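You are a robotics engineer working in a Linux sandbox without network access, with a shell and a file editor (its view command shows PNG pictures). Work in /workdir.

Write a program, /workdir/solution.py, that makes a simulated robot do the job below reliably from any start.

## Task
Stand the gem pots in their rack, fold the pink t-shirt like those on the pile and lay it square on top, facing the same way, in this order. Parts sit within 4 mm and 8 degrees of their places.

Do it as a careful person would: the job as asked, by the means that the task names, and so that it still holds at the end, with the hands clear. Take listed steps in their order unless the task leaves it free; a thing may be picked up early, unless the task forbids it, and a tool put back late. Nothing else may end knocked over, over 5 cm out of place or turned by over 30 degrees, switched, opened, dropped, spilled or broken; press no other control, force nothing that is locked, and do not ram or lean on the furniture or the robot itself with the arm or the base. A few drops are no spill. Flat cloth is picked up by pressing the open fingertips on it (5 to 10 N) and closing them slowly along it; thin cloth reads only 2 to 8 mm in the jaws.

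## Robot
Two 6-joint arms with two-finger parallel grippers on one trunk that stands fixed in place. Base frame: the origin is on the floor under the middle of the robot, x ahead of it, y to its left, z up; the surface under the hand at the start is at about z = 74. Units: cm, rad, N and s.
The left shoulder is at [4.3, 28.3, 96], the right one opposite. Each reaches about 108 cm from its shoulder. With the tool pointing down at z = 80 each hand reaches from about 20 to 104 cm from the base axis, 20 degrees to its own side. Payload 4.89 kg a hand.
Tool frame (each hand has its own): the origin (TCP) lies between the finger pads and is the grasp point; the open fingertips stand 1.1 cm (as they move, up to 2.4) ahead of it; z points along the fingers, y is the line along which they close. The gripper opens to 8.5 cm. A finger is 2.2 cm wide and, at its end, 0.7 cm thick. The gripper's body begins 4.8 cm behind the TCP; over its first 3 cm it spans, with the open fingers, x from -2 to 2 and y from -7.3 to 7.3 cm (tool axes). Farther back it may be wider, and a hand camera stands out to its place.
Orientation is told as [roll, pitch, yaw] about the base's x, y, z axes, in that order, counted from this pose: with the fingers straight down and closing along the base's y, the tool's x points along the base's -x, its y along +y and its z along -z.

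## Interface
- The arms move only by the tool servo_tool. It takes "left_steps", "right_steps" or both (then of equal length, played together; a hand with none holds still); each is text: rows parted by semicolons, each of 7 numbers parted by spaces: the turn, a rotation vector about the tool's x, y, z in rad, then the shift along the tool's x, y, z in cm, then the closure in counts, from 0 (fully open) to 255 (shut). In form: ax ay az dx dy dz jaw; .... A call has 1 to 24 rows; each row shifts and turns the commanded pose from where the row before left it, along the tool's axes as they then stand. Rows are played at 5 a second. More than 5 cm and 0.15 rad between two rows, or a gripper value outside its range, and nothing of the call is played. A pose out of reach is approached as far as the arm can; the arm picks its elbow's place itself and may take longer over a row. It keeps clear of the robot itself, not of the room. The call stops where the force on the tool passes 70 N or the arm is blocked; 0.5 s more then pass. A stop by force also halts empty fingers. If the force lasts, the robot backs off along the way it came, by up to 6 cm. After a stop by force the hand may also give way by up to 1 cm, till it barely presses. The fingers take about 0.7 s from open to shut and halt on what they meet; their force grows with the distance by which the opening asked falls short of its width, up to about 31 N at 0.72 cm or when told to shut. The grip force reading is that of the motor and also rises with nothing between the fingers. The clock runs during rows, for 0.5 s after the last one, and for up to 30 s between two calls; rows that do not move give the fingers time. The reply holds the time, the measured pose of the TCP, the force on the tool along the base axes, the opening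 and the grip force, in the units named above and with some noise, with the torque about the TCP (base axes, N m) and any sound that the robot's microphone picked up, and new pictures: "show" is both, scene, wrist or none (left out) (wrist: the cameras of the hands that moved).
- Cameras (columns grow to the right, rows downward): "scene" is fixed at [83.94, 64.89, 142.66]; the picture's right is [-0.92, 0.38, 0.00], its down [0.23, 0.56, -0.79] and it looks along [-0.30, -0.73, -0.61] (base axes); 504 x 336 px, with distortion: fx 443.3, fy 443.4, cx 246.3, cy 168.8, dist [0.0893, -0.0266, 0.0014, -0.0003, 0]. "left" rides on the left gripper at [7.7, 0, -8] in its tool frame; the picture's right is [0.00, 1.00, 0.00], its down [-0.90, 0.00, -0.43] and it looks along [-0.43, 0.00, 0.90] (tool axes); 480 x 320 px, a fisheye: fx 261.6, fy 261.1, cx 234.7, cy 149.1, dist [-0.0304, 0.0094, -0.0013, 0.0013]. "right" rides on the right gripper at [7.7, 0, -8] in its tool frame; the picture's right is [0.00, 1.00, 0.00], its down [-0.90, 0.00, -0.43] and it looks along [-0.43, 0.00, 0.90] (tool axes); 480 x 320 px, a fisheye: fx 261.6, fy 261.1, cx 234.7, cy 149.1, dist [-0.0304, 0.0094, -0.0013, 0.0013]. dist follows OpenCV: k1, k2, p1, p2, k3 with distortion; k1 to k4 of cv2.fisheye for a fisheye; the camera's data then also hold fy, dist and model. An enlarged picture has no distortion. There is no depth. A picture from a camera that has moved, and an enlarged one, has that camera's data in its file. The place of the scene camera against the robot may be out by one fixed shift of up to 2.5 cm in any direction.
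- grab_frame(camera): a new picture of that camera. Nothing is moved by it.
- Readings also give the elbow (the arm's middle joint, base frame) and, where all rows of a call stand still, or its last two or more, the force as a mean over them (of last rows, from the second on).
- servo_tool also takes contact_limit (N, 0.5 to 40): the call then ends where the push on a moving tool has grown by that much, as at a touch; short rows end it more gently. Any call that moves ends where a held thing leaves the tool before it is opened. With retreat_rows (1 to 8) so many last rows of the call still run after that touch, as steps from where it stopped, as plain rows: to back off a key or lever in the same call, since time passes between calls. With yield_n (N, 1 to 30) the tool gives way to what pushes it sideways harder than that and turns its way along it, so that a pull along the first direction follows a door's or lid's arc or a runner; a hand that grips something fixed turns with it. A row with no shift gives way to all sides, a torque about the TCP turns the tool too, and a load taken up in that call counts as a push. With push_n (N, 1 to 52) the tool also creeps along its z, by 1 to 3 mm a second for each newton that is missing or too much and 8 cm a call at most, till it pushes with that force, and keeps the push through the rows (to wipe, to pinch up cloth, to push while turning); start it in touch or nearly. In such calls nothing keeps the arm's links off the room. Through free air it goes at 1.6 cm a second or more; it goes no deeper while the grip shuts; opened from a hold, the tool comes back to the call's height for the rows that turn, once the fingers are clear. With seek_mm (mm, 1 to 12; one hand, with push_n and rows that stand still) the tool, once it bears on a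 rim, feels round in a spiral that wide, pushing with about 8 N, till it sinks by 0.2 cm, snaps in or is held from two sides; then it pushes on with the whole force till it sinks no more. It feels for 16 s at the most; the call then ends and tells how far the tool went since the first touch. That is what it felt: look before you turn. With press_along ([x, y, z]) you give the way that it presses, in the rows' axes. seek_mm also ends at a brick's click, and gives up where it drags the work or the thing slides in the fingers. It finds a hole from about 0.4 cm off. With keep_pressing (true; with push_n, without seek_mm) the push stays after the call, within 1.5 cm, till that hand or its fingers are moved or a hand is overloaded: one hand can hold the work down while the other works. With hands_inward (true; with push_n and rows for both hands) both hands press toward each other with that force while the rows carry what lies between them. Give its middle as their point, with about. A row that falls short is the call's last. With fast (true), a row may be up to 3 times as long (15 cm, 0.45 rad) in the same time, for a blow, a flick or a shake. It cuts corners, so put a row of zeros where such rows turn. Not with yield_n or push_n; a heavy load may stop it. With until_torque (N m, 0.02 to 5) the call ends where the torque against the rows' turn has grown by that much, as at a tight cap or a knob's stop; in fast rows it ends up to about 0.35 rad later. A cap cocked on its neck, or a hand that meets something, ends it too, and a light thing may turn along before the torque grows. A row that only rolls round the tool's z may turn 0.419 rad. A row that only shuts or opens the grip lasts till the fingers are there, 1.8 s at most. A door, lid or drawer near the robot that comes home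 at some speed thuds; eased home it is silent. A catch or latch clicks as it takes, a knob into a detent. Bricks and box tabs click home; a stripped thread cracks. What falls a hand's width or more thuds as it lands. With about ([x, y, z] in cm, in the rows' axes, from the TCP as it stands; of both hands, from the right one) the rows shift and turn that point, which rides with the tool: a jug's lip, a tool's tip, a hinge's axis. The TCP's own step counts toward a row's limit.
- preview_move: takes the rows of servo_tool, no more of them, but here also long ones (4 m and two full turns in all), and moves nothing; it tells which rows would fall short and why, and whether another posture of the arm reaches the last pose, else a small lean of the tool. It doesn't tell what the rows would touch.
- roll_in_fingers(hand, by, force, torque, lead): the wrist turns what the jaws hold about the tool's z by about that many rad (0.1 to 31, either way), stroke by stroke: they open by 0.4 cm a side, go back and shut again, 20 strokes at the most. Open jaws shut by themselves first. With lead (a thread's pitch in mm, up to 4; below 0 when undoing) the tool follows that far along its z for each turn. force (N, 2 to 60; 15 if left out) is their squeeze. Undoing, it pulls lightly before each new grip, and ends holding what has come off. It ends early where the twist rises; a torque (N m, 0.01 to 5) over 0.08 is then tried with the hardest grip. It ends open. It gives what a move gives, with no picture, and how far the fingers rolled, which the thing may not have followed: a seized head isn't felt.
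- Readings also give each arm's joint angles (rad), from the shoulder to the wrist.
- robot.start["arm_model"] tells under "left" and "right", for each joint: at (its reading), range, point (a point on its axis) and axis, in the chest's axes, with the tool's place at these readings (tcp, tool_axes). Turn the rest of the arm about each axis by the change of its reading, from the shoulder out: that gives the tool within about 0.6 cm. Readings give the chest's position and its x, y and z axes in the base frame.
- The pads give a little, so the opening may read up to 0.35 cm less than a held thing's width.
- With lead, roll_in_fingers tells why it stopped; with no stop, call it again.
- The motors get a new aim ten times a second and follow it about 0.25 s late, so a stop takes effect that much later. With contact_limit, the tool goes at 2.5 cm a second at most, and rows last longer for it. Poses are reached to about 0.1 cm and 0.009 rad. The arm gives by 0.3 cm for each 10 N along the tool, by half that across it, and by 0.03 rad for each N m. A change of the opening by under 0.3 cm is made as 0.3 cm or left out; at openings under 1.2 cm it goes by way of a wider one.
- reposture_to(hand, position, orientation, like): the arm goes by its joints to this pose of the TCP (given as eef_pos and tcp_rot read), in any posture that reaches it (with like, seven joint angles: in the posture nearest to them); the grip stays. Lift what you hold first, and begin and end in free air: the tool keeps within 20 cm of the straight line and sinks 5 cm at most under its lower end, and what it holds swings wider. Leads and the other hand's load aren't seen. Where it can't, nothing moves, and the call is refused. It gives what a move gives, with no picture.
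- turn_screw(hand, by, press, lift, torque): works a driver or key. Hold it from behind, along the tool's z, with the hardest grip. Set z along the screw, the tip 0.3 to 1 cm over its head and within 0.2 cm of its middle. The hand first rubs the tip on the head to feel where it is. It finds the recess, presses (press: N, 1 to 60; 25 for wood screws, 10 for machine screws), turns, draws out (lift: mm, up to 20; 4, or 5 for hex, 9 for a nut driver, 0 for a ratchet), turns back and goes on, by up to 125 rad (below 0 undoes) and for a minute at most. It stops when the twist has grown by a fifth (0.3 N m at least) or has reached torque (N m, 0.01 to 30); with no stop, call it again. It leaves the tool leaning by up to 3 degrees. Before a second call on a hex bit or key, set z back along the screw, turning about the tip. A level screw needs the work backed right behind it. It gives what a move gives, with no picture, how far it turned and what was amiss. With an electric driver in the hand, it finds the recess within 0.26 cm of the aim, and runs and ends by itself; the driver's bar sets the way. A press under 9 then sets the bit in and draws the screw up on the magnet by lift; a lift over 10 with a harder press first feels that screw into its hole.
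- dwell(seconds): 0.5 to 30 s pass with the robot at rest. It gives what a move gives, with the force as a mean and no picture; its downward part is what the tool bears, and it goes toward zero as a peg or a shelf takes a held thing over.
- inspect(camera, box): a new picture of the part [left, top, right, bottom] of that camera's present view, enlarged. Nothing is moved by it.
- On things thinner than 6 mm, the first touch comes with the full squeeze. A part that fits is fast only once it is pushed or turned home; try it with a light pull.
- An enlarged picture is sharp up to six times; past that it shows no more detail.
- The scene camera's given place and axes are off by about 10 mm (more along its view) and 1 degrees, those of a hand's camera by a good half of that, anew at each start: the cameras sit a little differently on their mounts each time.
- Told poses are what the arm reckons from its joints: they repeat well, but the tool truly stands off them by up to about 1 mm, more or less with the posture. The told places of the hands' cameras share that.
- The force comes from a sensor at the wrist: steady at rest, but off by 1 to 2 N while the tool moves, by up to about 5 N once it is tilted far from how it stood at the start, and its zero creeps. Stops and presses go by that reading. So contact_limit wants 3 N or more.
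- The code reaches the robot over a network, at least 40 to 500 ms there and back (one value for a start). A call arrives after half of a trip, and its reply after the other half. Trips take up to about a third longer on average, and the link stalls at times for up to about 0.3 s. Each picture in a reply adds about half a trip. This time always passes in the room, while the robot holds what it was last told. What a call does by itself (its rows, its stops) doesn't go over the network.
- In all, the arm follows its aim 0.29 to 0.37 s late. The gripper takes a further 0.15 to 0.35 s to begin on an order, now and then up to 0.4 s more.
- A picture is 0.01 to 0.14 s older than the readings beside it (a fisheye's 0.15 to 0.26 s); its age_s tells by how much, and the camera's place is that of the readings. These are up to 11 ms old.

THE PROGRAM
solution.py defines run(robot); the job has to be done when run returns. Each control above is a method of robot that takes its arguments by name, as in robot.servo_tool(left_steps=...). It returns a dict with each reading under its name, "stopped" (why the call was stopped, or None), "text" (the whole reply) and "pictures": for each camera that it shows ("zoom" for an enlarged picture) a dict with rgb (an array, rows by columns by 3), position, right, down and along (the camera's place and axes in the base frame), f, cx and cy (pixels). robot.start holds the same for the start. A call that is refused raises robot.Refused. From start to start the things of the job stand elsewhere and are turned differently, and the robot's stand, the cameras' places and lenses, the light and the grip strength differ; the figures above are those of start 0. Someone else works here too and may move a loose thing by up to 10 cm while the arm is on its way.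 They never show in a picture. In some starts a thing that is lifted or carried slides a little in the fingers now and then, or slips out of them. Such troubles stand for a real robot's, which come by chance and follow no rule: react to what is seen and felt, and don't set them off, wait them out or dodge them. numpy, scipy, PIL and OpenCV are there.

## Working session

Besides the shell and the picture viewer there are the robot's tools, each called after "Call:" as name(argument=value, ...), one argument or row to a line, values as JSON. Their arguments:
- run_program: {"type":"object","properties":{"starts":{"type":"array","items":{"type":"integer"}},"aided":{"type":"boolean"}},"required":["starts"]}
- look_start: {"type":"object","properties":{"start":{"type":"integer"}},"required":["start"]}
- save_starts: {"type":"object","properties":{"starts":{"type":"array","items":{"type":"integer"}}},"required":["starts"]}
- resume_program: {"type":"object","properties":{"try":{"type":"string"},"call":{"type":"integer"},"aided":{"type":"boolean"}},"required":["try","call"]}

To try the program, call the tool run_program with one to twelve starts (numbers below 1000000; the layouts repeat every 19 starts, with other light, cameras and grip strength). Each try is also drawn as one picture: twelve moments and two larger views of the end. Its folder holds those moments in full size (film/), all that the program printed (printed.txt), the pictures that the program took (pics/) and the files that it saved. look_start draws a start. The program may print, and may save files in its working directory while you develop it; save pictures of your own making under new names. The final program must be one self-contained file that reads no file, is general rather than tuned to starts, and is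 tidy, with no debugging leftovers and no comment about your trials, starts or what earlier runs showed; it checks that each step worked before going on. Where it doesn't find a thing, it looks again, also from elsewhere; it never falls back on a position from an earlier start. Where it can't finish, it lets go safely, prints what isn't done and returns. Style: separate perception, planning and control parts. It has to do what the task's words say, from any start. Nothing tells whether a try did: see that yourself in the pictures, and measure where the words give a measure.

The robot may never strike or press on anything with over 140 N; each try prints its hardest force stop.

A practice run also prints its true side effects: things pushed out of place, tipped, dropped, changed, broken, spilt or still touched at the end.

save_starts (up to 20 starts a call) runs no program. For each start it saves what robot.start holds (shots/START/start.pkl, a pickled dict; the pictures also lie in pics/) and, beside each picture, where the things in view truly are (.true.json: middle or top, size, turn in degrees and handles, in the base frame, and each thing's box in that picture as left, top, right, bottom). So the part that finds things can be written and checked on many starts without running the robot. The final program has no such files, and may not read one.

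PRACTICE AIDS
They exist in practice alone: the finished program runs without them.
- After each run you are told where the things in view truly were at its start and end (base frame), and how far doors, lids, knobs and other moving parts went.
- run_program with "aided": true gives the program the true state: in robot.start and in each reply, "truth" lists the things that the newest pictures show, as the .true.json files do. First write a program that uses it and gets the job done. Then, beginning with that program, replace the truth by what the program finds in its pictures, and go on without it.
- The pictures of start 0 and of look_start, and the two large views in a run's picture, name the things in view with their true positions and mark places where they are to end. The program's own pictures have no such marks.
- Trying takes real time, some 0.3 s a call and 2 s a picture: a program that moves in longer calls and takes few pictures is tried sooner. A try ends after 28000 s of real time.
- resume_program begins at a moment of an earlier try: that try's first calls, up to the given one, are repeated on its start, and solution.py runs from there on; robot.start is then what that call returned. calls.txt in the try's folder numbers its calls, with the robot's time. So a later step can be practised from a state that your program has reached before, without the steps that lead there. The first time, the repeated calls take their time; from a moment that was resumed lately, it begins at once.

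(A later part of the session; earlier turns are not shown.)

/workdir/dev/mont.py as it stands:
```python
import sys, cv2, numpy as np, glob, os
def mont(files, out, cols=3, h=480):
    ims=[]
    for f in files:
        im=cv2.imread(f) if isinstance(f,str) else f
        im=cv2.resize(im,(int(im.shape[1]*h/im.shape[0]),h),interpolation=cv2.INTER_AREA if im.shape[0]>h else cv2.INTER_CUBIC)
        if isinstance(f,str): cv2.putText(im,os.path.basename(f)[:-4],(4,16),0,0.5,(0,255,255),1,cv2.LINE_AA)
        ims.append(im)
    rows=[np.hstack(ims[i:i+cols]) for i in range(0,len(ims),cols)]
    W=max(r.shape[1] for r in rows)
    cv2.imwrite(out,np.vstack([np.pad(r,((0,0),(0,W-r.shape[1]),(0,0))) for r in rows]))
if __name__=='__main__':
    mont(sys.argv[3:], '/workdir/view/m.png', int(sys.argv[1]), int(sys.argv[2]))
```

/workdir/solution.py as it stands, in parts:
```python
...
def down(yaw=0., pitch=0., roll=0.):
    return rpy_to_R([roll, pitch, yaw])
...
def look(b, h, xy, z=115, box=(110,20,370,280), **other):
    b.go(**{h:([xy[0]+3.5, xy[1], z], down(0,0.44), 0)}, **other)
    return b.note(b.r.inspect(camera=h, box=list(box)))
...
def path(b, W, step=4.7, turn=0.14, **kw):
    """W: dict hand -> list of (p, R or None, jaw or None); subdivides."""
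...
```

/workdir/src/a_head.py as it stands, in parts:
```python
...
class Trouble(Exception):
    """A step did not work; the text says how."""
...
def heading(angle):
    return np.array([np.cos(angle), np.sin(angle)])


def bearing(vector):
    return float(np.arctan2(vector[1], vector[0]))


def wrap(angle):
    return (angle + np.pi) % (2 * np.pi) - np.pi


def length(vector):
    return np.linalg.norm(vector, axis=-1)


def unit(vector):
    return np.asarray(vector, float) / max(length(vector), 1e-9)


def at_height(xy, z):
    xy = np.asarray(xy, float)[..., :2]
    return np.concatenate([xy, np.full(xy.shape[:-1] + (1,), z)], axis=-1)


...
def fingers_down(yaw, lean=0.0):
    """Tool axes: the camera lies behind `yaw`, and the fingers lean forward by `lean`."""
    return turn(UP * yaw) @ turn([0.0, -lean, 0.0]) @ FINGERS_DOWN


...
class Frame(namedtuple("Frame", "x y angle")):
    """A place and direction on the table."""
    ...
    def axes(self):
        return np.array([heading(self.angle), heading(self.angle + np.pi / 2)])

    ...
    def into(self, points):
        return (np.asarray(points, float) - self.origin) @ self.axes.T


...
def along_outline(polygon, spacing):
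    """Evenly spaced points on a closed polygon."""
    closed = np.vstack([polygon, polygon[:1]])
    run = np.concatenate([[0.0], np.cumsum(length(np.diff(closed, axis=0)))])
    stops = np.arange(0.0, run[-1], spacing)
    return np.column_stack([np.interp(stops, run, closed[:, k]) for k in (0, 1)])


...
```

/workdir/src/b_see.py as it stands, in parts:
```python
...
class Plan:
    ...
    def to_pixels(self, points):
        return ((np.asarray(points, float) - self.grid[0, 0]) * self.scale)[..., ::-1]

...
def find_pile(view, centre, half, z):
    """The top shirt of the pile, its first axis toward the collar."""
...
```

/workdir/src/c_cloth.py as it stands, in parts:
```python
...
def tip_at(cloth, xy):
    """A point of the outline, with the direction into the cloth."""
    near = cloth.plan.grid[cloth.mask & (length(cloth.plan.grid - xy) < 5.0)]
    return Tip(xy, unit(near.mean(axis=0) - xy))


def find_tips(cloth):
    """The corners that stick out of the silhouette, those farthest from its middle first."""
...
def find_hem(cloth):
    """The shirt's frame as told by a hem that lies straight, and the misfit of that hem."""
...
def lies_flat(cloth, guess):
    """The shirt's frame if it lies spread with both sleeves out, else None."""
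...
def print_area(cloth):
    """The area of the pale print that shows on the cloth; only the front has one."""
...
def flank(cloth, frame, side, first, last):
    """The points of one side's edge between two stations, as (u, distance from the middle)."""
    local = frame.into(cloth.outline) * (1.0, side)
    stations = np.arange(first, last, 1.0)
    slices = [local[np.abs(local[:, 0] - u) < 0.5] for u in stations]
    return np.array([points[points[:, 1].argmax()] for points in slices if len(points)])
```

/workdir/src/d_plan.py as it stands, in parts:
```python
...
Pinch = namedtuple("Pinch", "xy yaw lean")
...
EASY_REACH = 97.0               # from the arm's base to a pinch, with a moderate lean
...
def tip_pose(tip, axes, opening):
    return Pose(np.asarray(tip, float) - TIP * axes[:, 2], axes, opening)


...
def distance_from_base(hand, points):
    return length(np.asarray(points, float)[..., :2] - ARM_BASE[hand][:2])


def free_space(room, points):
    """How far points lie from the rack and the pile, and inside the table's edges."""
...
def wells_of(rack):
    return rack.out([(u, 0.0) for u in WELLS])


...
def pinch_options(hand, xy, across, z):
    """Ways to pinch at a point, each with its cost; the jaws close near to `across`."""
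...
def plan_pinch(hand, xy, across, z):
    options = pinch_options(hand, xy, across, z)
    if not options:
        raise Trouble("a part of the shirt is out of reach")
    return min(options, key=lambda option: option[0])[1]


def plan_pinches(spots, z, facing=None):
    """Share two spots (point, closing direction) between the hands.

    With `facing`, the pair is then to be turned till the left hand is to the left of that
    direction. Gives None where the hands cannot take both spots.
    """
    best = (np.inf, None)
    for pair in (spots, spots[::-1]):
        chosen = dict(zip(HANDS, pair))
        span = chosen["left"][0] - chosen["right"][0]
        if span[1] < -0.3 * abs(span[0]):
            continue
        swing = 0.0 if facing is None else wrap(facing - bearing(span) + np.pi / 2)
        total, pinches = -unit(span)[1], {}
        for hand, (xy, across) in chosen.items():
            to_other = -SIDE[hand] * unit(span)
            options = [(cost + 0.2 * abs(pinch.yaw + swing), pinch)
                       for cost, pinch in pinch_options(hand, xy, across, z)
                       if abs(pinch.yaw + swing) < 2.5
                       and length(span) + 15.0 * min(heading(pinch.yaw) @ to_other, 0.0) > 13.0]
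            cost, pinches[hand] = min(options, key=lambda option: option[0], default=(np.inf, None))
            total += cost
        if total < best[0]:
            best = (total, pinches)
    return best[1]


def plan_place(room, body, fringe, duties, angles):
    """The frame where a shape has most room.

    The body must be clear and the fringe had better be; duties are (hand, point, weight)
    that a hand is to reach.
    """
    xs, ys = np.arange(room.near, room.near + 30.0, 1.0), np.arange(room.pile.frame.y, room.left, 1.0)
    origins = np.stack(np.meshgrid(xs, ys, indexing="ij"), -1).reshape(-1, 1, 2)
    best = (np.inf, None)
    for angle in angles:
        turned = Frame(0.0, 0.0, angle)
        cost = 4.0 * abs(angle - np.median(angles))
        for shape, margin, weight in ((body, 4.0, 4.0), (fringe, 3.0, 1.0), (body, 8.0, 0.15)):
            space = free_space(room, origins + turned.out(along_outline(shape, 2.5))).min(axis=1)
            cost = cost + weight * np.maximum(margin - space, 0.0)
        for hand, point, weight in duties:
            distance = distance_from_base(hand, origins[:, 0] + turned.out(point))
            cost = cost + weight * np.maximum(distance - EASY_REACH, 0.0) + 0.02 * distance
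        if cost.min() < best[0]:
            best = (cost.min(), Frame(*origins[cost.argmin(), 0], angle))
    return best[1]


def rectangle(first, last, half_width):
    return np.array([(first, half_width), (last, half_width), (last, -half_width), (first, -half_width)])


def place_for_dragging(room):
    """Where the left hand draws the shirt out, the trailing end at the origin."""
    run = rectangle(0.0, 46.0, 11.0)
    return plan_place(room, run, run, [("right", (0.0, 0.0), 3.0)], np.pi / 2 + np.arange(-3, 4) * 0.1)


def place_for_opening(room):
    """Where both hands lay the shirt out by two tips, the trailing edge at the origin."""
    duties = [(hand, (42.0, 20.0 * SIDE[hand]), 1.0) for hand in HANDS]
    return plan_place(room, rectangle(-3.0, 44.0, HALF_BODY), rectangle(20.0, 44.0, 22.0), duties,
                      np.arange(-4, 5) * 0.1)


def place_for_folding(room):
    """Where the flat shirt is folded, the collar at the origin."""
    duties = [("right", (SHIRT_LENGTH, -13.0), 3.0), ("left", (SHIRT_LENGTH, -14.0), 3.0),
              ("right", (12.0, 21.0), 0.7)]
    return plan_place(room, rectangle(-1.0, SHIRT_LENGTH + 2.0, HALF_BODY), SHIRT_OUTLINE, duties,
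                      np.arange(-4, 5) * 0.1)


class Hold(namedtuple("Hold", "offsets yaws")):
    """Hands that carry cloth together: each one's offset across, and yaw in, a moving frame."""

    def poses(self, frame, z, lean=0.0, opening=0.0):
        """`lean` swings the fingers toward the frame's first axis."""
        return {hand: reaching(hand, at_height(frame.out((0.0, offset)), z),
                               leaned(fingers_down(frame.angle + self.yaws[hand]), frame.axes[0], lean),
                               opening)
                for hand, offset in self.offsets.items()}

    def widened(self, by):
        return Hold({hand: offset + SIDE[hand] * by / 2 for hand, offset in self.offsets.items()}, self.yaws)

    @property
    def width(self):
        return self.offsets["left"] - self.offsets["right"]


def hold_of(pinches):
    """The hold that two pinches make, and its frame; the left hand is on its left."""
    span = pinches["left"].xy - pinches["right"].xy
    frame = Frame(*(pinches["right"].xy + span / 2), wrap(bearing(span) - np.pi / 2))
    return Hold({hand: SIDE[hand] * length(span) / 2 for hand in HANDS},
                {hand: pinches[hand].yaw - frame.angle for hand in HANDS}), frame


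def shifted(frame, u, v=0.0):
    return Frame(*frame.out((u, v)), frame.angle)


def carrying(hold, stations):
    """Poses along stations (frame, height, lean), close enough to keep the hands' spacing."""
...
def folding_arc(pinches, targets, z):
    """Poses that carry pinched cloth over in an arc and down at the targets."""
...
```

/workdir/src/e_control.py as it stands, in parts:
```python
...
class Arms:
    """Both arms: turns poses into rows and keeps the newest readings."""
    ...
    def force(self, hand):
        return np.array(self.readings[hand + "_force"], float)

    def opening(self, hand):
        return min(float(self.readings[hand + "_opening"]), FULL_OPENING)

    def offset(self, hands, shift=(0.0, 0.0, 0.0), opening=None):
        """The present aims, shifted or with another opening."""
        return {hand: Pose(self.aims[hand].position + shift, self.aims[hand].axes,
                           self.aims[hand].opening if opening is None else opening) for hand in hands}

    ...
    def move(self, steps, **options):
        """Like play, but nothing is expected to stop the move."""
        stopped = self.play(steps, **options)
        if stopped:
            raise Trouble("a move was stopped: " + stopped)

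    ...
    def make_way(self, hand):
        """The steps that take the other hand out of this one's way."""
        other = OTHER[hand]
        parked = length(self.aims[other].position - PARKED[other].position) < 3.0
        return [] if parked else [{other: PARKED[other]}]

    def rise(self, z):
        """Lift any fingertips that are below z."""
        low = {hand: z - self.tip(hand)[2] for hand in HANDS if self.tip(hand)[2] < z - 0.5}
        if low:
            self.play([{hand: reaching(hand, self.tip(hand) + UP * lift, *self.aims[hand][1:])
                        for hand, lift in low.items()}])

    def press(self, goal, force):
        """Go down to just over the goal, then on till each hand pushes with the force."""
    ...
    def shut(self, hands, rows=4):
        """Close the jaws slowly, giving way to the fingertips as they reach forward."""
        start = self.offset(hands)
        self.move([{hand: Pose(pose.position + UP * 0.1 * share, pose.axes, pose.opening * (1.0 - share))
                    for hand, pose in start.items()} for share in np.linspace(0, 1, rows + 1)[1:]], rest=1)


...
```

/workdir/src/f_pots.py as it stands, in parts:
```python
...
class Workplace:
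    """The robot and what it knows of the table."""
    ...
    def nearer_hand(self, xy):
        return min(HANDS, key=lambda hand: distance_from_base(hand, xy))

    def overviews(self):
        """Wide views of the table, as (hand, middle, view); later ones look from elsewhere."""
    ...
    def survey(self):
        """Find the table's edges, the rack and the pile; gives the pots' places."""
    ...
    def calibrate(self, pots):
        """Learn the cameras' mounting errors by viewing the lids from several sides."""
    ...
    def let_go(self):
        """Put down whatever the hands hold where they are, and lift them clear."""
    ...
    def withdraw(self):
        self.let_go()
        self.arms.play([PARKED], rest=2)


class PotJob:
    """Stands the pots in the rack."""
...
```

```bash
cd /workdir; python3 - <<'E'
s=open('src/d_plan.py').read()
a=s.index('def plan_pinches'); b=s.index('def plan_place')
s=s[:a]+'''def plan_pinches(left, right, z, facing=None):
    """Pinches for both hands at spots (point, closing direction), and their cost.

    With `facing`, the pair is then to be turned till the left hand is to the left of that
    direction. The cost is infinite where the hands cannot do it.
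    """
    span = left[0] - right[0]
    if span[1] < -0.3 * abs(span[0]):
        return np.inf, None
    swing = 0.0 if facing is None else wrap(facing - bearing(span) + np.pi / 2)
    total, pinches = -unit(span)[1], {}
    for hand, (xy, across) in zip(HANDS, (left, right)):
        to_other = -SIDE[hand] * unit(span)
        options = [(cost + 0.2 * abs(pinch.yaw + swing), pinch)
                   for cost, pinch in pinch_options(hand, xy, across, z)
                   if abs(pinch.yaw + swing) < 2.5
                   and length(span) + 15.0 * min(heading(pinch.yaw) @ to_other, 0.0) > 12.5]
        cost, pinches[hand] = min(options, key=lambda option: option[0], default=(np.inf, None))
        total += cost
    return total, pinches


def share_pinches(spots, z, facing=None):
    """The better way to share two spots between the hands, or None."""
    cost, pinches = min((plan_pinches(*pair, z, facing) for pair in (spots, spots[::-1])),
                        key=lambda plan: plan[0])
    return pinches if np.isfinite(cost) else None


'''+s[b:]
s=s.replace('np.arange(room.near, room.near + 30.0, 1.0)','np.arange(room.near, room.near + 40.0, 1.0)')
s=s.replace('''class Hold(''','''def place_for_turning(room):
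    """Where the shirt is laid crosswise, so that the hands can change corners."""
    duties = [("right", (SHIRT_LENGTH, 14.0), 3.0), ("right", (-5.0, -14.0), 2.0)]
    return plan_place(room, rectangle(5.0, SHIRT_LENGTH + 2.0, HALF_BODY), SHIRT_OUTLINE, duties, [-1.65])


class Hold(''')
open('src/d_plan.py','w').write(s)
E
cat > src/g_shirt.py <<'E'


PACKET_LENGTH, PACKET_WIDTH = 22.0, 18.3
CARRY_HEIGHT = 46.0             # of the fingertips, with the shirt hanging from them
HEM_MISFIT = 0.9
FOLD_ALLOWANCE = 2.4            # cloth that a crease and a pinch use up


class ShirtJob:
    """Spreads the shirt face down, folds its sides in and lays it, halved, on the pile."""

    def __init__(self, place):
        self.place, self.arms, self.eyes = place, place.arms, place.eyes
        self.middle = np.array([place.room.near + 24.0, place.room.left - 32.0])
        self.released = []

    @property
    def room(self):
        return self.place.room

    def run(self):
        self.measure_pile()
        for _ in range(3):
            try:
                self.stack(*self.fold_sides(*self.spread()))
                return
            except Trouble as trouble:
                print("Shirt:", trouble)
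                self.place.let_go()
        raise Trouble("the shirt does not lie folded on the pile")

    # Looking.

    def measure_pile(self):
        pile, top = self.room.pile, self.room.z + PILE_HEIGHT
        for radius, height in ((17.0, 38.0), (28.0, 50.0)):
            view = self.eyes.look("right", at_height(pile.frame.origin, top), radius, height, lean=-0.25)
            seen = find_pile(view, pile.frame.origin, radius + 4.0, top)
            if seen is not None:
                self.place.room = self.room._replace(pile=seen)
                return

    def see(self):
        """The whole shirt from above; follows it, and searches the table if it is gone."""
        z, cloth = self.room.z + 0.6, None
        for radius, height in ((33.0, 50.0), (40.0, 56.0), (40.0, 56.0)):
            view = self.eyes.look("left", at_height(self.middle - (3.0, 0.0), z), radius, height)
            cloth = find_cloth(view, self.middle, radius + 12.0, z) or self.search()
            self.middle = (cloth.outline.min(axis=0) + cloth.outline.max(axis=0)) / 2
            if cloth.whole:
                break
        return cloth

    def search(self):
        for views in self.place.overviews():
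            seen = [find_cloth(view, middle, 55.0, self.room.z) for _, middle, view in views]
            if any(seen):
                return max(filter(None, seen), key=lambda cloth: cloth.area)._replace(whole=False)
        raise Trouble("the shirt is not to be seen")

    # Handling cloth.

    def pinch(self, pinches, opening=4.0, z=None, alone=True):
        """Press the open fingertips on the cloth and close them along it."""
        z = self.room.z if z is None else z

        def poses(height):
            return {hand: tip_pose(at_height(pinch.xy, z + height), fingers_down(pinch.yaw, pinch.lean), opening)
                    for hand, pinch in pinches.items()}

        way = self.arms.make_way(*pinches) if alone and len(pinches) == 1 else []
        self.arms.move(way + [poses(SAFE_HEIGHT)])
        self.arms.press(poses(0.0), 6.5)
        self.arms.shut(pinches)
        self.check_hold(pinches)

    def check_hold(self, hands):
        if any(self.arms.opening(hand) < 0.12 for hand in hands):
            raise Trouble("there is no cloth between the fingers")

    def release(self, hands, direction, wipe=3.0):
        """Open the jaws, brush the pinched edge flat, and lift the hands."""
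        arms = self.arms
        arms.move([arms.offset(hands, opening=2.5)], rest=1)
        arms.move([arms.offset(hands, at_height(direction * wipe, 0.4))], pace=1.5)
        arms.rise(arms.tip(next(iter(hands)))[2] + SAFE_HEIGHT)

    def lay(self, hold, start, frame, run, end_height):
        """Carry hanging cloth to a frame's origin and lay it down along its first axis."""
        top = self.room.z + CARRY_HEIGHT
        self.arms.move(carrying(hold, [(start, top, 0.0), (frame, top, 0.0)]), rest=5)
        self.check_hold(hold.offsets)
        self.arms.move(carrying(hold, [(frame, top, 0.0), (frame, top - 5.0, 0.0),
                                       (shifted(frame, run), self.room.z + end_height, 0.0)]))
        self.check_hold(hold.offsets)
        self.middle = frame.out((run / 2, 0.0))

    def hoist(self, hold, start, goal):
        """Lift pinched cloth till it hangs free, drifting from one frame to another."""
        z = self.room.z
        self.arms.move(carrying(hold, [(start, z, 0.0), (start, z + 8.0, 0.0), (goal, z + CARRY_HEIGHT, 0.0)]), rest=1)
        self.check_hold(hold.offsets)

    def tauten(self, hold, frame, widest):
        """Move the hands apart till the cloth between them pulls."""
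        def pull():
            return (self.arms.force("right") - self.arms.force("left"))[:2] @ frame.axes[1] / 2

        top = self.room.z + CARRY_HEIGHT
        self.arms.move([hold.poses(frame, top)], rest=3)
        slack = pull()
        while pull() - slack < 1.8 and hold.width < widest:
            hold = hold.widened(1.5)
            self.arms.move([hold.poses(frame, top)], rest=2)
        return hold.widened(-0.5)

    # Spreading.

    def spread(self):
        """Lay the shirt out again and again till it lies flat and face down."""
        hem_lays = 0
        for _ in range(14):
            cloth = self.see()
            guess, misfit = find_hem(cloth)
            flat = lies_flat(cloth, guess) if misfit < 2 * HEM_MISFIT else None
            face_up = print_area(cloth) > 2.0
            if flat and not face_up and self.handy(flat):
                return cloth, flat
            try:
                if (flat or misfit < HEM_MISFIT) and hem_lays < 3:
                    hem_lays += 1
                    self.lay_by_hem(cloth, flat or guess, face_up)
                else:
                    hem_lays = 0
                    self.lay_by_tips(cloth)
            except Trouble as trouble:
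                print("Shirt:", trouble)
                self.place.let_go()
        raise Trouble("the shirt would not lie flat")

    def handy(self, frame):
        """Whether a flat shirt can be folded where it lies."""
        body = frame.out(along_outline(rectangle(0.0, SHIRT_LENGTH, HALF_BODY), 2.0))
        return (abs(wrap(frame.angle)) < 0.7 and free_space(self.room, body).min() > 0.5
                and distance_from_base("left", body).max() < EASY_REACH + 5.0
                and distance_from_base("right", frame.out((4.0, -7.0))) < EASY_REACH)

    def lay_by_tips(self, cloth):
        """Draw the shirt out by one tip, take its far end too, and lay it down between them."""
        tips = [tip for tip in find_tips(cloth) if distance_from_base("left", tip.xy) < EASY_REACH + 3.0]
        if not tips:
            raise Trouble("the shirt is out of reach")
        fresh = [tip for tip in tips if all(length(tip.xy - old) > 8.0 for old in self.released)]
        tip = (fresh or tips)[0]
        self.released.append(tip.xy)
        first = plan_pinch("left", tip.xy + 2.2 * tip.inward, tip.inward, self.room.z)
        self.pinch({"left": first})
        run = place_for_dragging(self.room)
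        hold = Hold({"left": 0.0}, {"left": -np.pi / 2})
        self.hoist(hold, Frame(*first.xy, first.yaw + np.pi / 2), run)
        self.lay(hold, run, run, 44.0, 3.0)
        first = Pinch(run.out((44.0, 0.0)), run.angle - np.pi / 2, 0.0)

        z = self.room.z + 0.6
        view = self.eyes.look("right", at_height(run.out((6.0, 0.0)), z), 22.0, 38.0, alone=False)
        trail = find_cloth(view, run.out((10.0, 0.0)), 30.0, z)
        if trail is None:
            raise Trouble("the shirt did not follow the hand")
        tip = tip_at(trail, trail.outline[length(trail.outline - first.xy).argmax()])
        second = plan_pinch("right", tip.xy + 2.2 * tip.inward, tip.inward, self.room.z)
        self.pinch({"right": second}, alone=False)
        hold, start = hold_of({"left": first, "right": second})
        goal = place_for_opening(self.room)
        above = shifted(goal, 8.0)
        self.hoist(hold.widened(-3.0), start, above)
        hold = self.tauten(hold.widened(-3.0), above, 50.0)
        self.lay(hold, above, shifted(goal, -3.0), 43.0, 3.0)
        self.released = [self.arms.tip(hand)[:2] for hand in HANDS]
        self.release(HANDS, goal.axes[0])

    def lay_by_hem(self, cloth, frame, face_up):
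        """Lift the shirt by the corners of its hem and lay it down again."""
        spots = {}
        for side in (1.0, -1.0):
            aim = frame.out((SHIRT_LENGTH + 2.0, side * (HALF_BODY + 2.0)))
            corner = cloth.outline[length(cloth.outline - aim).argmin()]
            spots[side] = (corner - frame.axes.T @ (1.2, side * 1.8), frame.axes[0])
        # It lands face down if the left hand has the side that is on the left when it lies so.
        side = -1.0 if face_up else 1.0
        goal = place_for_folding(self.room)
        cost, pinches = plan_pinches(spots[side], spots[-side], self.room.z, goal.angle)
        if not np.isfinite(cost):
            goal = place_for_turning(self.room)
            pinches = share_pinches([spots[side], spots[-side]], self.room.z, goal.angle)
        if pinches is None:
            return self.lay_by_tips(cloth)
        self.pinch(pinches)
        hold, start = hold_of(pinches)
        above = shifted(goal, 12.0)
        self.hoist(hold.widened(-1.5), start, above)
        hold = self.tauten(hold.widened(-1.5), above, 2 * HALF_BODY)
        self.lay(hold, above, shifted(goal, -1.0), SHIRT_LENGTH, 1.0)
        self.released = [self.arms.tip(hand)[:2] for hand in HANDS]
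        self.release(HANDS, goal.axes[0])

    # Folding.

    def fold_sides(self, cloth, frame):
        """Fold both sides in over the back, till nothing stands out past the creases."""
        crease = PACKET_WIDTH / 2
        for side in (-1.0, 1.0):
            for attempt in range(5):
                spots = self.standing_out(cloth, frame, side, crease)
                if not spots:
                    break
                if attempt == 4:
                    raise Trouble("a side of the shirt will not stay folded")
                self.fold_over(frame, side, crease, spots)
                cloth = self.see()
            made = np.median(flank(cloth, frame, side, 6.0, 38.0)[:, 1])
            crease = np.clip(PACKET_WIDTH - made, crease - 0.7, crease + 0.7)
        return cloth, frame

    @staticmethod
    def standing_out(cloth, frame, side, crease):
        """Where to take the sleeve and the hem of a side, as far as they are not folded in."""
        edge = flank(cloth, frame, side, 3.0, SHIRT_LENGTH + 2.0)
        out = edge[edge[:, 1] > crease + 1.8]
        stations = []
        if np.any(out[:, 0] < 21.0):
            sleeve = out[out[:, 0] < 21.0]
            stations.append(min(sleeve[sleeve[:, 1].argmax(), 0] + 2.5, sleeve[-1, 0]))
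        if np.any(out[:, 0] > 27.0):
            stations.append(out[-1, 0] - 1.8)
        if len(out) and not stations:
            stations.append(out[:, 0].mean())
        return [np.array([u, np.interp(u, *edge.T) - 1.5]) for u in stations]

    def fold_over(self, frame, side, crease, spots):
        """Carry spots of one side to their mirror images: together if both hands reach."""
        inward = -side * frame.axes[1]
        takes = [(frame.out(spot * (1.0, side)), inward) for spot in spots]
        together = share_pinches(takes, self.room.z) if len(takes) == 2 else None
        moves = [together] if together else [
            {hand: plan_pinch(hand, *take, self.room.z)}
            for take in takes for hand in [self.place.nearer_hand(take[0])]]
        for pinches in moves:
            targets = {hand: pinch.xy + inward * max(2 * (side * frame.into(pinch.xy)[1] - crease) - FOLD_ALLOWANCE, 2.0)
                       for hand, pinch in pinches.items()}
            self.pinch(pinches, opening=3.5)
            self.arms.move(folding_arc(pinches, targets, self.room.z))
            self.release(pinches, inward)

    # Stacking.

    def stack(self, cloth, frame):
        """Lift the strip by its shoulders, lay its lower half on the pile and the upper on that."""
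        left, right = (np.median(flank(cloth, frame, side, 4.0, 12.0)[:, 1]) for side in (1.0, -1.0))
        collar = np.percentile(frame.into(cloth.outline)[:, 0], 1.0)
        frame = shifted(frame, collar, (left - right) / 2)
        half = (left + right) / 2 - 2.0
        cost, pinches = plan_pinches(*[(frame.out((4.0, side * half)), frame.axes[0]) for side in (1.0, -1.0)],
                                     self.room.z, self.room.pile.frame.angle)
        if not np.isfinite(cost):
            raise Trouble("the shirt's shoulders are out of reach")
        self.pinch(pinches, opening=4.5)
        hold, start = hold_of(pinches)
        z, pile, top = self.room.z, self.room.pile.frame, self.room.z + PILE_HEIGHT + 0.4
        high = top + 44.0
        self.arms.move(carrying(hold, [(start, z, 0.0), (shifted(start, 2.0), z + 6.0, 0.0),
                                       (shifted(start, 18.0), z + 34.0, 0.0), (shifted(start, 22.0), high, 0.0)]))
        self.check_hold(HANDS)
        collar_end = PACKET_LENGTH / 2
        hem = collar_end - 5.5
        over = shifted(pile, hem - 4.0)
        self.arms.move(carrying(hold, [(shifted(start, 22.0), high, 0.0), (over, high, 0.0)]), rest=8)
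        self.check_hold(HANDS)
        self.arms.move(carrying(hold, [(over, high, 0.0), (over, top + 37.0, 0.0),
                                       (shifted(pile, -collar_end - 4.0), top + 19.0, 0.0),
                                       (shifted(pile, -collar_end + 5.0), top + 15.0, -0.3),
                                       (shifted(pile, collar_end - 7.0), top + 8.0, -0.6),
                                       (shifted(pile, collar_end - 4.0), top + 2.5, -0.7)]), rest=1)
        self.release(HANDS, pile.axes[0])
        self.middle = pile.origin
        self.check_stack()

    def check_stack(self):
        pile, z = self.room.pile, self.room.z + PILE_HEIGHT + 1.5
        view = self.eyes.look("right", at_height(pile.frame.origin, z), 19.0, 42.0, lean=-0.25)
        cloth = find_cloth(view, pile.frame.origin, 24.0, z)
        return cloth


def run(robot):
    place = Workplace(robot)
    undone = ["standing the pots in the rack", "folding the shirt onto the pile"]
    try:
        PotJob(place, place.calibrate(place.survey())).run()
        undone.pop(0)
        ShirtJob(place).run()
        undone.pop(0)
    except (Trouble, robot.Refused) as trouble:
        print("Not done: %s (%s)." % (" and ".join(undone), trouble))
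    place.withdraw()
E
cat > src/z_dev.py <<'E'


# ---- dev harness
import builtins, pickle, time, traceback, os
np.set_printoptions(precision=2, suppress=True, linewidth=220)
_S = dict(n=0, arms=None, t0=time.time(), depth=0)
def print(*a):
    with open('log.txt', 'a') as f:
        builtins.print('%5.0f %5.0f' % (_S['arms'].readings['time_s'] if _S['arms'] else 0, time.time() - _S['t0']) + ' ' * _S['depth'], *a, file=f)
def _f(v):
    if isinstance(v, (Cloth,)): return 'Cloth(a=%.0f whole=%s)' % (v.area, v.whole)
    if isinstance(v, (View, Plan, Workplace, Arms, Eyes, ShirtJob, PotJob, Room)): return ''
    if isinstance(v, Pose): return 'P%s' % v.position
    if isinstance(v, dict): return '{' + ' '.join('%s:%s' % (str(k)[0], _f(x)) for k, x in v.items()) + '}'
    if isinstance(v, (tuple, list)): return '(' + ' '.join(_f(x) for x in v[:6]) + ')'
    if isinstance(v, (float, np.floating)): return '%.2f' % v
    return str(v).replace('\n', '')[:90]
def _st():
    r = _S['arms'].readings
    return ' | '.join('%s F%s o%.2f' % (np.round(r[h + '_eef_pos'], 2).tolist(), r[h + '_force'], r[h + '_opening']) for h in HANDS)
def _trace(owner, name, state=False, enter=False):
    old = owner[name] if isinstance(owner, dict) else getattr(owner, name)
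    def new(*a, **k):
        if enter: print('>', name, _f(a))
        _S['depth'] += 1
        try: out = old(*a, **k)
        finally: _S['depth'] -= 1
        if not enter or out is not None or state: print('<', name, '' if enter else _f(a) if not state else '', '=', _f(out), _st() if state else '')
        return out
    if isinstance(owner, dict): owner[name] = new
    else: setattr(owner, name, new)
def _image(plan, wood):
    t = plan.tone + wood
    im = np.exp(np.dstack([t[..., 1] + t[..., 2], t[..., 2], t[..., 0] + t[..., 2]]))
    return np.ascontiguousarray(np.clip(im * 105 / np.exp(wood[2]) * 0.8, 0, 255).astype(np.uint8))
_find_cloth = find_cloth
def find_cloth(view, centre, half, z):
    c = _find_cloth(view, centre, half, z); _S['n'] += 1
    plan = view.plan(centre, 32 if half > 25 else 20, z, 7 if half > 25 else 11.2); im = _image(plan, view.wood)
    pickle.dump((view.picture, view.position, view.axes, view.wood, centre, half, z, _S.get('room')), open('c%02d.pkl' % _S['n'], 'wb'))
    _S['im'] = (plan, im); _save()
    return c
def _save():
    im = _S['im'][1].copy(); cv2.putText(im, '%s c%d' % (os.path.basename(os.getcwd()), _S['n']), (3, 14), 0, 0.5, (0, 255, 255), 1, cv2.LINE_AA)
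    cv2.imwrite('c%02d.png' % _S['n'], im)
def _mark(points, colour, r=3):
    plan, im = _S['im']
    for p in points: cv2.circle(im, tuple(int(round(v)) for v in plan.to_pixels(p)), r, colour, -1)
    _save()
_pinch = ShirtJob.pinch
def _p(self, pinches, *a, **k):
    for h, p in pinches.items():
        d = heading(p.yaw + np.pi / 2) * 2
        if 'im' in _S: _mark([p.xy + d, p.xy - d], (255, 255, 0) if h == 'left' else (0, 255, 0), 2)
    _S['room'] = self.room
    return _pinch(self, pinches, *a, **k)
ShirtJob.pinch = _p
_play = Arms.play
def _pl(self, *a, **k):
    out = _play(self, *a, **k)
    if out: print('STOP', out, k, _st())
    t = self.readings['text']
    for w in ('thud', 'short', 'click', 'seek', 'felt', 'slid', 'sank'):
        if w in t: print('TEXT', t.split('time_s')[0][:300].replace('\n', ' ')); break
    return out
Arms.play = _pl
_init = Arms.__init__
def _i(self, robot): _init(self, robot); _S['arms'] = self
Arms.__init__ = _i
G = globals()
for n in ('find_hem', 'lies_flat', 'print_area', 'plan_pot', 'place_for_folding', 'place_for_opening', 'place_for_dragging', 'fit_packet'): _trace(G, n)
for n in ('survey', 'calibrate'): _trace(Workplace, n)
for n in ('inspect_rack', 'sight_pot'): _trace(PotJob, n)
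for n in ('pick', 'insert'): _trace(PotJob, n, state=True)
for n in ('lay_by_tips', 'lay_by_hem', 'fold_over', 'stack'): _trace(ShirtJob, n, enter=True)
for n in ('tauten', 'hoist'): _trace(ShirtJob, n, state=True)
for n in ('shut', 'press'): _trace(Arms, n, state=True)
_inspect_rack = PotJob.inspect_rack
def _ir(self):
    out = _inspect_rack(self); w = wells_of(self.place.room.rack)
    print('rack', _f(self.place.room.rack), 'seated err', [np.round(p - w[length(w - p).argmin()], 2).tolist() for p in self.seated]); return out
PotJob.inspect_rack = _ir
_run = run
def run(robot):
    try: DEV(robot) if 'DEV' in G else _run(robot)
    except Exception: print(traceback.format_exc())
    print('END')
E
cat > dev/build.sh <<'E'
#!/bin/bash
# usage: build.sh [final | dev [extra.py]]
cd /workdir
cat src/[a-y]_*.py > solution.py
if [ "$1" != final ]; then cat src/z_dev.py $2 >> solution.py; fi
python3 -c "exec(open('solution.py').read())" && wc -l solution.py
E
chmod +x dev/build.sh
cat > /tmp/x.py <<'E'
def DEV(robot):
    place = Workplace(robot)
    PotJob(place, place.calibrate(place.survey())).run()
    print(place.room, place.eyes.mounts)
    j = ShirtJob(place); j.measure_pile(); print(_f(place.room.pile))
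    j.lay_by_tips(j.see())
    c = j.see(); find_hem(c); print_area(c)
E
dev/build.sh dev /tmp/x.py
```

```text
1502 solution.py
```

Call:
run_program(
  starts=[0,11,12],
)

```text
start 0: the program ran to its end; ended at 183 s after 80 calls; force stops 0; side effects: gem tee is still touched; picture: runs/015_start0/film.png
truly, at the start (base frame, cm): pot rack middle [83.2, -12.9, 74.8], turned 13.0 degrees; gem pot middle [35.7, -8.8, 75.9], turned -45.0 degrees; gem pot middle [53.6, -7.8, 75.9], turned -96.0 degrees; gem pot middle [65.0, -8.9, 75.9], turned 172.0 degrees; pink t-shirt middle [51.3, 19.5, 76.6], its own corners (two of the hem, then the upper outer ends) [[52.9, 18.6, 74.1], [50.4, 24.8, 74.1], [48.8, 28.7, 74.5], [56.7, 11.3, 74.1]], the middle of its top edge [52.9, 30.9, 74.1], 24% lying open; folded green t-shirt middle [45.5, -32.7, 77.1], turned -86.0 degrees; folded white t-shirt middle [46.7, -32.1, 75.0], turned -89.0 degrees; wide petal ring middle [55.8, -51.7, 75.1], turned -90.0 degrees; wide petal ring middle [40.8, -51.7, 75.1], turned -80.0 degrees
truly, at the end (base frame, cm): pot rack middle [83.0, -13.0, 74.8], turned 13.0 degrees; gem pot middle [83.0, -13.0, 76.5], turned -33.0 degrees; gem pot middle [76.2, -14.4, 76.5], turned -85.0 degrees; gem pot middle [89.5, -11.6, 76.5], turned -177.0 degrees; pink t-shirt middle [47.7, 10.6, 75.8], its own corners (two of the hem, then the upper outer ends) [[42.9, 14.8, 74.2], [47.1, -2.5, 74.1], [49.4, -3.9, 74.1], [48.4, 30.1, 76.4]], the middle of its top edge [55.3, 10.3, 75.9], 37% lying open; folded green t-shirt middle [45.5, -32.7, 77.1], turned -86.0 degrees; folded white t-shirt middle [46.7, -32.1, 75.0], turned -89.0 degrees

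start 11: the program ran to its end; ended at 192 s after 80 calls; force stops 0; side effects: gem tee is still touched; picture: runs/015_start11/film.png
truly, at the start (base frame, cm): pot rack middle [75.7, 9.1, 74.8], turned 92.0 degrees; gem pot middle [44.9, 21.5, 75.9], turned 72.0 degrees; gem pot middle [58.0, 6.6, 75.9], turned 44.0 degrees; gem pot middle [49.0, 12.5, 75.9], turned -60.0 degrees; pink t-shirt middle [61.2, 36.1, 76.6], its own corners (two of the hem, then the upper outer ends) [[63.0, 36.1, 74.1], [57.8, 40.2, 74.1], [54.5, 42.8, 74.5], [70.0, 31.6, 74.1]], the middle of its top edge [56.9, 46.8, 74.1], 24% lying open; folded green t-shirt middle [50.6, -13.2, 77.1], turned -90.0 degrees; folded white t-shirt middle [51.6, -12.9, 75.0], turned -92.0 degrees; wide petal ring middle [60.8, -36.7, 75.1], turned -90.0 degrees; wide petal ring middle [45.8, -36.7, 75.1], turned -80.0 degrees
truly, at the end (base frame, cm): pot rack middle [75.9, 9.5, 74.8], turned 93.0 degrees; gem pot middle [76.3, 3.3, 77.1], turned -8.0 degrees; gem pot middle [76.0, 9.6, 76.5], turned -41.0 degrees; gem pot middle [75.6, 16.2, 76.5], turned -144.0 degrees; pink t-shirt middle [52.8, 28.3, 75.6], its own corners (two of the hem, then the upper outer ends) [[52.4, 33.4, 74.2], [52.9, 14.6, 74.2], [54.9, 8.1, 74.1], [53.6, 47.6, 76.8]], the middle of its top edge [63.2, 28.6, 74.3], 41% lying open; folded green t-shirt middle [50.6, -13.2, 77.1], turned -90.0 degrees; folded white t-shirt middle [51.6, -12.9, 75.0], turned -92.0 degrees

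start 12: the program ran to its end; ended at 174 s after 79 calls; force stops 0; side effects: gem tee is still touched; picture: runs/015_start12/film.png
truly, at the start (base frame, cm): pot rack middle [91.8, -13.0, 74.8], turned -128.0 degrees; gem pot middle [48.3, 0.6, 75.9], turned -92.0 degrees; gem pot middle [54.9, -7.7, 75.9], turned 162.0 degrees; gem pot middle [77.8, -10.2, 75.9], turned -22.0 degrees; pink t-shirt middle [66.0, 12.1, 76.6], its own corners (two of the hem, then the upper outer ends) [[67.4, 10.9, 74.1], [66.3, 17.5, 74.1], [65.5, 21.6, 74.5], [69.7, 3.0, 74.1]], the middle of its top edge [70.0, 22.9, 74.1], 24% lying open; folded green t-shirt middle [59.7, -31.1, 77.1], turned -96.0 degrees; folded white t-shirt middle [60.7, -31.4, 75.0], turned -99.0 degrees; wide petal ring middle [65.8, -51.7, 75.1], turned -90.0 degrees; wide petal ring middle [50.8, -51.7, 75.1], turned -80.0 degrees
truly, at the end (base frame, cm): pot rack middle [91.7, -13.0, 74.8], turned -128.0 degrees; gem pot middle [95.9, -7.8, 76.5], turned -46.0 degrees; gem pot middle [91.8, -13.2, 76.5], turned -146.0 degrees; gem pot middle [87.6, -18.3, 76.5], turned 30.0 degrees; pink t-shirt middle [58.9, 10.7, 75.7], its own corners (two of the hem, then the upper outer ends) [[65.2, -9.2, 75.3], [59.5, -4.4, 74.7], [57.4, 11.9, 78.6], [65.0, 13.2, 74.1]], the middle of its top edge [60.4, 32.7, 76.9], 41% lying open; folded green t-shirt middle [59.7, -31.1, 77.1], turned -96.0 degrees; folded white t-shirt middle [60.7, -31.4, 75.0], turned -99.0 degrees
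```

```bash
cd /workdir; cat runs/015_start11/log.txt | cut -c1-260; tail -22 runs/015_start12/log.txt | cut -c1-260; python3 dev/mont.py 3 448 runs/015_start{0,11,12}/c0*.png
```

```text
    2     5  < fit_packet ([[ 41.   -11.83] [ 41.17 -12.  ] [ 41.17 -12.17] [ 41.17 -12.33] [ 41.17 -12.5 ] [ 41.17 - 0.00) = ((51.53 -9.93 0.01) [10.54  7.18]) 
    2     5  < fit_packet ([[ 39.17 -16.17] [ 39.33 -16.33] [ 39.33 -16.5 ] [ 39.33 -16.67] [ 39.33 -16.83] [ 39.33 - 0.00) = ((50.23 -12.86 0.01) [11.08  9.16]) 
    2     5 < survey () = ([58.85  7.61] [49.98 13.42] [45.93 22.37]) 
   34    35 < calibrate ( ([58.85  7.61] [49.98 13.42] [45.93 22.37])) = ([57.96  6.66] [48.98 12.56] [44.88 21.65]) 
   42    43 < inspect_rack () = (0 1 2) 
   42    43 rack (75.79 9.20 1.60) seated err []
   42    43  < plan_pot ( [57.96  6.66] [75.79  9.2 ] ([48.98 12.56] [44.88 21.65])) = (left 0.00 0.00 -1.50) 
   46    47  < sight_pot (  [57.96  6.66] 7.00) = [58.15  6.66] 
   54    54 < pick  = (left 0.00 -1.50) [58.18, 6.62, 84.17] F[-0.7, 0.8, -0.8] o3.96 | [45.02, -47.02, 108.04] F[-0.4, -0.2, -0.1] o8.52
   64    65  STOP stopped in row 8 (left hand): the force on the tool changed by as much as was asked; the commanded pose now lies on the row's line, as far along as the tool got {'pace': 0.4, 'contact_limit': 4.0} [75.85, 9.16, 78.81] F[-0.3, 0.2, 1.4] o3.96 
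   68    68 < insert  = None [75.85, 9.15, 86.77] F[-0.4, 0.8, -0.2] o5.24 | [45.01, -47.02, 108.04] F[0.1, 0.5, -0.4] o8.52
   72    72 < inspect_rack () = (0 2) 
   72    72 rack (75.80 9.20 1.60) seated err [[0.08, 0.14]]
   72    72  < plan_pot ( [48.98 12.56] [75.63 15.86] ([44.88 21.65] [75.88  9.34])) = (left 0.00 0.00 -1.50) 
   76    76  < sight_pot (  [48.98 12.56] 7.00) = [49.17 12.53] 
   84    81 < pick  = (left 0.00 -1.50) [49.15, 12.46, 84.08] F[0.1, 0.7, -0.2] o3.93 | [45.01, -47.02, 108.04] F[-0.1, 0.2, -0.3] o8.52
   95    93  STOP stopped in row 8 (left hand): the force on the tool changed by as much as was asked; the commanded pose now lies on the row's line, as far along as the tool got {'pace': 0.4, 'contact_limit': 4.0} [75.68, 15.83, 78.79] F[0.1, 0.4, 1.5] o3.93 
   98    96 < insert  = None [75.68, 15.85, 86.78] F[-0.4, 0.2, 0.1] o5.20 | [45.01, -47.02, 108.04] F[0.2, -0.3, 0.7] o8.52
  102   100 < inspect_rack () = (0) 
  102   100 rack (75.80 9.16 1.60) seated err [[0.11, 0.28], [0.08, 0.17]]
  102   100  < plan_pot ( [44.88 21.65] [75.97  2.5 ] ([75.73 16.11] [75.88  9.34])) = (left 0.00 0.00 -1.50) 
  105   103  < sight_pot (  [44.88 21.65] 7.00) = [45.09 21.57] 
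  113   109 < pick  = (left 0.00 -1.50) [45.12, 21.58, 84.07] F[-0.5, 0.6, 0.0] o3.96 | [45.01, -47.01, 108.04] F[-0.2, -0.6, -0.2] o8.52
  124   119  STOP stopped in row 6 (left hand): the force on the tool changed by as much as was asked; the commanded pose now lies on the row's line, as far along as the tool got {'pace': 0.4, 'contact_limit': 4.0} [76.07, 2.51, 79.79] F[-0.6, 0.2, 0.8] o3.96 
  145   145 < insert  = None [76.4, 2.85, 86.67] F[0.8, 0.9, 0.3] o5.20 | [45.02, -47.02, 108.02] F[-0.4, -0.2, -0.1] o8.52
  149   149 < inspect_rack () = () 
  149   149 rack (75.96 9.56 1.63) seated err [[0.08, 0.11], [0.12, 0.21], [0.13, -0.25]]
  149   149 Room(z=74.0, near=np.float64(36.25), far=np.float64(105.25), left=np.float64(69.75), rack=Frame(x=np.float64(75.96327264299642), y=np.float64(9.561306683794498), angle=np.float64(1.6257262169431166)), pile=Packet(frame=Frame(x=np.float64(50.2289141
  155   154 < fit_packet ([[ 39.73 -15.19] [ 39.9  -15.36] [ 39.9  -15.53] [ 39.9  -15.69] [ 39.9  -15.86] [ 39.9  - 0.00) = ((50.43 -13.06 0.02) [10.72  8.85]) 
  155   154 ((50.43 -13.06 0.02) [10.72  8.85])
  159   158 > lay_by_tips ( Cloth(a=356 whole=True))
  169   184  < press  = None [71.45, 31.15, 76.75] F[0.0, 0.0, 6.9] o4.08 | [44.91, -46.95, 108.14] F[-0.1, -0.3, -0.5] o8.52
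  176   230  < shut  = None [71.43, 31.2, 76.9] F[-0.8, 1.2, 9.3] o0.60 | [44.9, -46.95, 108.15] F[-0.2, 0.1, -0.3] o8.52
  176   231  < place_for_dragging () = (54.25 3.94 1.57) 
  181   261  < hoist  = None [54.42, 3.88, 122.37] F[0.0, 0.5, -0.3] o0.48 | [44.91, -46.95, 108.14] F[-0.4, 0.4, -0.3] o8.52
  192   329 Traceback (most recent call last):
  File "solution.py", line 1493, in run
    try: DEV(robot) if 'DEV' in G else _run(robot)
         ~~~^^^^^^^
  File "solution.py", line 1501, in DEV
    j.lay_by_tips(j.see())
    ~~~~~~~~~~~~~^^^^^^^^^
  File "solution.py", line 1434, in new
    try: out = old(*a, **k)
               ~~~^^^^^^^^^
  File "solution.py", line 1270, in lay_by_tips
    trail = find_cloth(view, run.out((10.0, 0.0)), 30.0, z)
  File "solution.py", line 1448, in find_cloth
    pickle.dump((view.picture, view.position, view.axes, view.wood, centre, half, z, _S.get('room')), open('c%02d.pkl' % _S['n'], 'wb'))
    ~~~~~~~~~~~^^^^^^^^^^^^^^^^^^^^^^^^^^^^^^^^^^^^^^^^^^^^^^^^^^^^^^^^^^^^^^^^^^^^^^^^^^^^^^^^^^^^^^^^^^^^^^^^^^^^^^^^^^^^^^^^^^^^^^^^^
_pickle.PicklingError: Can't pickle <class '<run_path>.Room'>: import of module '<run_path>' failed

  192   329 END
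  150   163  < press  = None [67.17, 24.21, 76.72] F[-0.5, 0.6, 5.3] o4.03 | [45.07, -46.89, 107.99] F[-0.5, -0.2, 0.5] o8.51
  158   203  < shut  = None [67.21, 24.26, 76.88] F[1.4, -0.7, 8.2] o0.38 | [45.07, -46.89, 107.99] F[-0.4, -0.3, 0.6] o8.51
  158   204  < place_for_dragging () = (58.25 -11.95 1.57) 
  163   229  < hoist  = None [58.19, -11.75, 122.37] F[0.2, 0.3, -1.7] o0.32 | [45.09, -46.89, 107.98] F[-0.2, -0.2, 0.6] o8.51
  174   272 Traceback (most recent call last):
  File "solution.py", line 1493, in run
    try: DEV(robot) if 'DEV' in G else _run(robot)
         ~~~^^^^^^^
  File "solution.py", line 1501, in DEV
    j.lay_by_tips(j.see())
    ~~~~~~~~~~~~~^^^^^^^^^
  File "solution.py", line 1434, in new
    try: out = old(*a, **k)
               ~~~^^^^^^^^^
  File "solution.py", line 1270, in lay_by_tips
    trail = find_cloth(view, run.out((10.0, 0.0)), 30.0, z)
  File "solution.py", line 1448, in find_cloth
    pickle.dump((view.picture, view.position, view.axes, view.wood, centre, half, z, _S.get('room')), open('c%02d.pkl' % _S['n'], 'wb'))
    ~~~~~~~~~~~^^^^^^^^^^^^^^^^^^^^^^^^^^^^^^^^^^^^^^^^^^^^^^^^^^^^^^^^^^^^^^^^^^^^^^^^^^^^^^^^^^^^^^^^^^^^^^^^^^^^^^^^^^^^^^^^^^^^^^^^^
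_pickle.PicklingError: Can't pickle <class '<run_path>.Room'>: import of module '<run_path>' failed

  174   272 END
```

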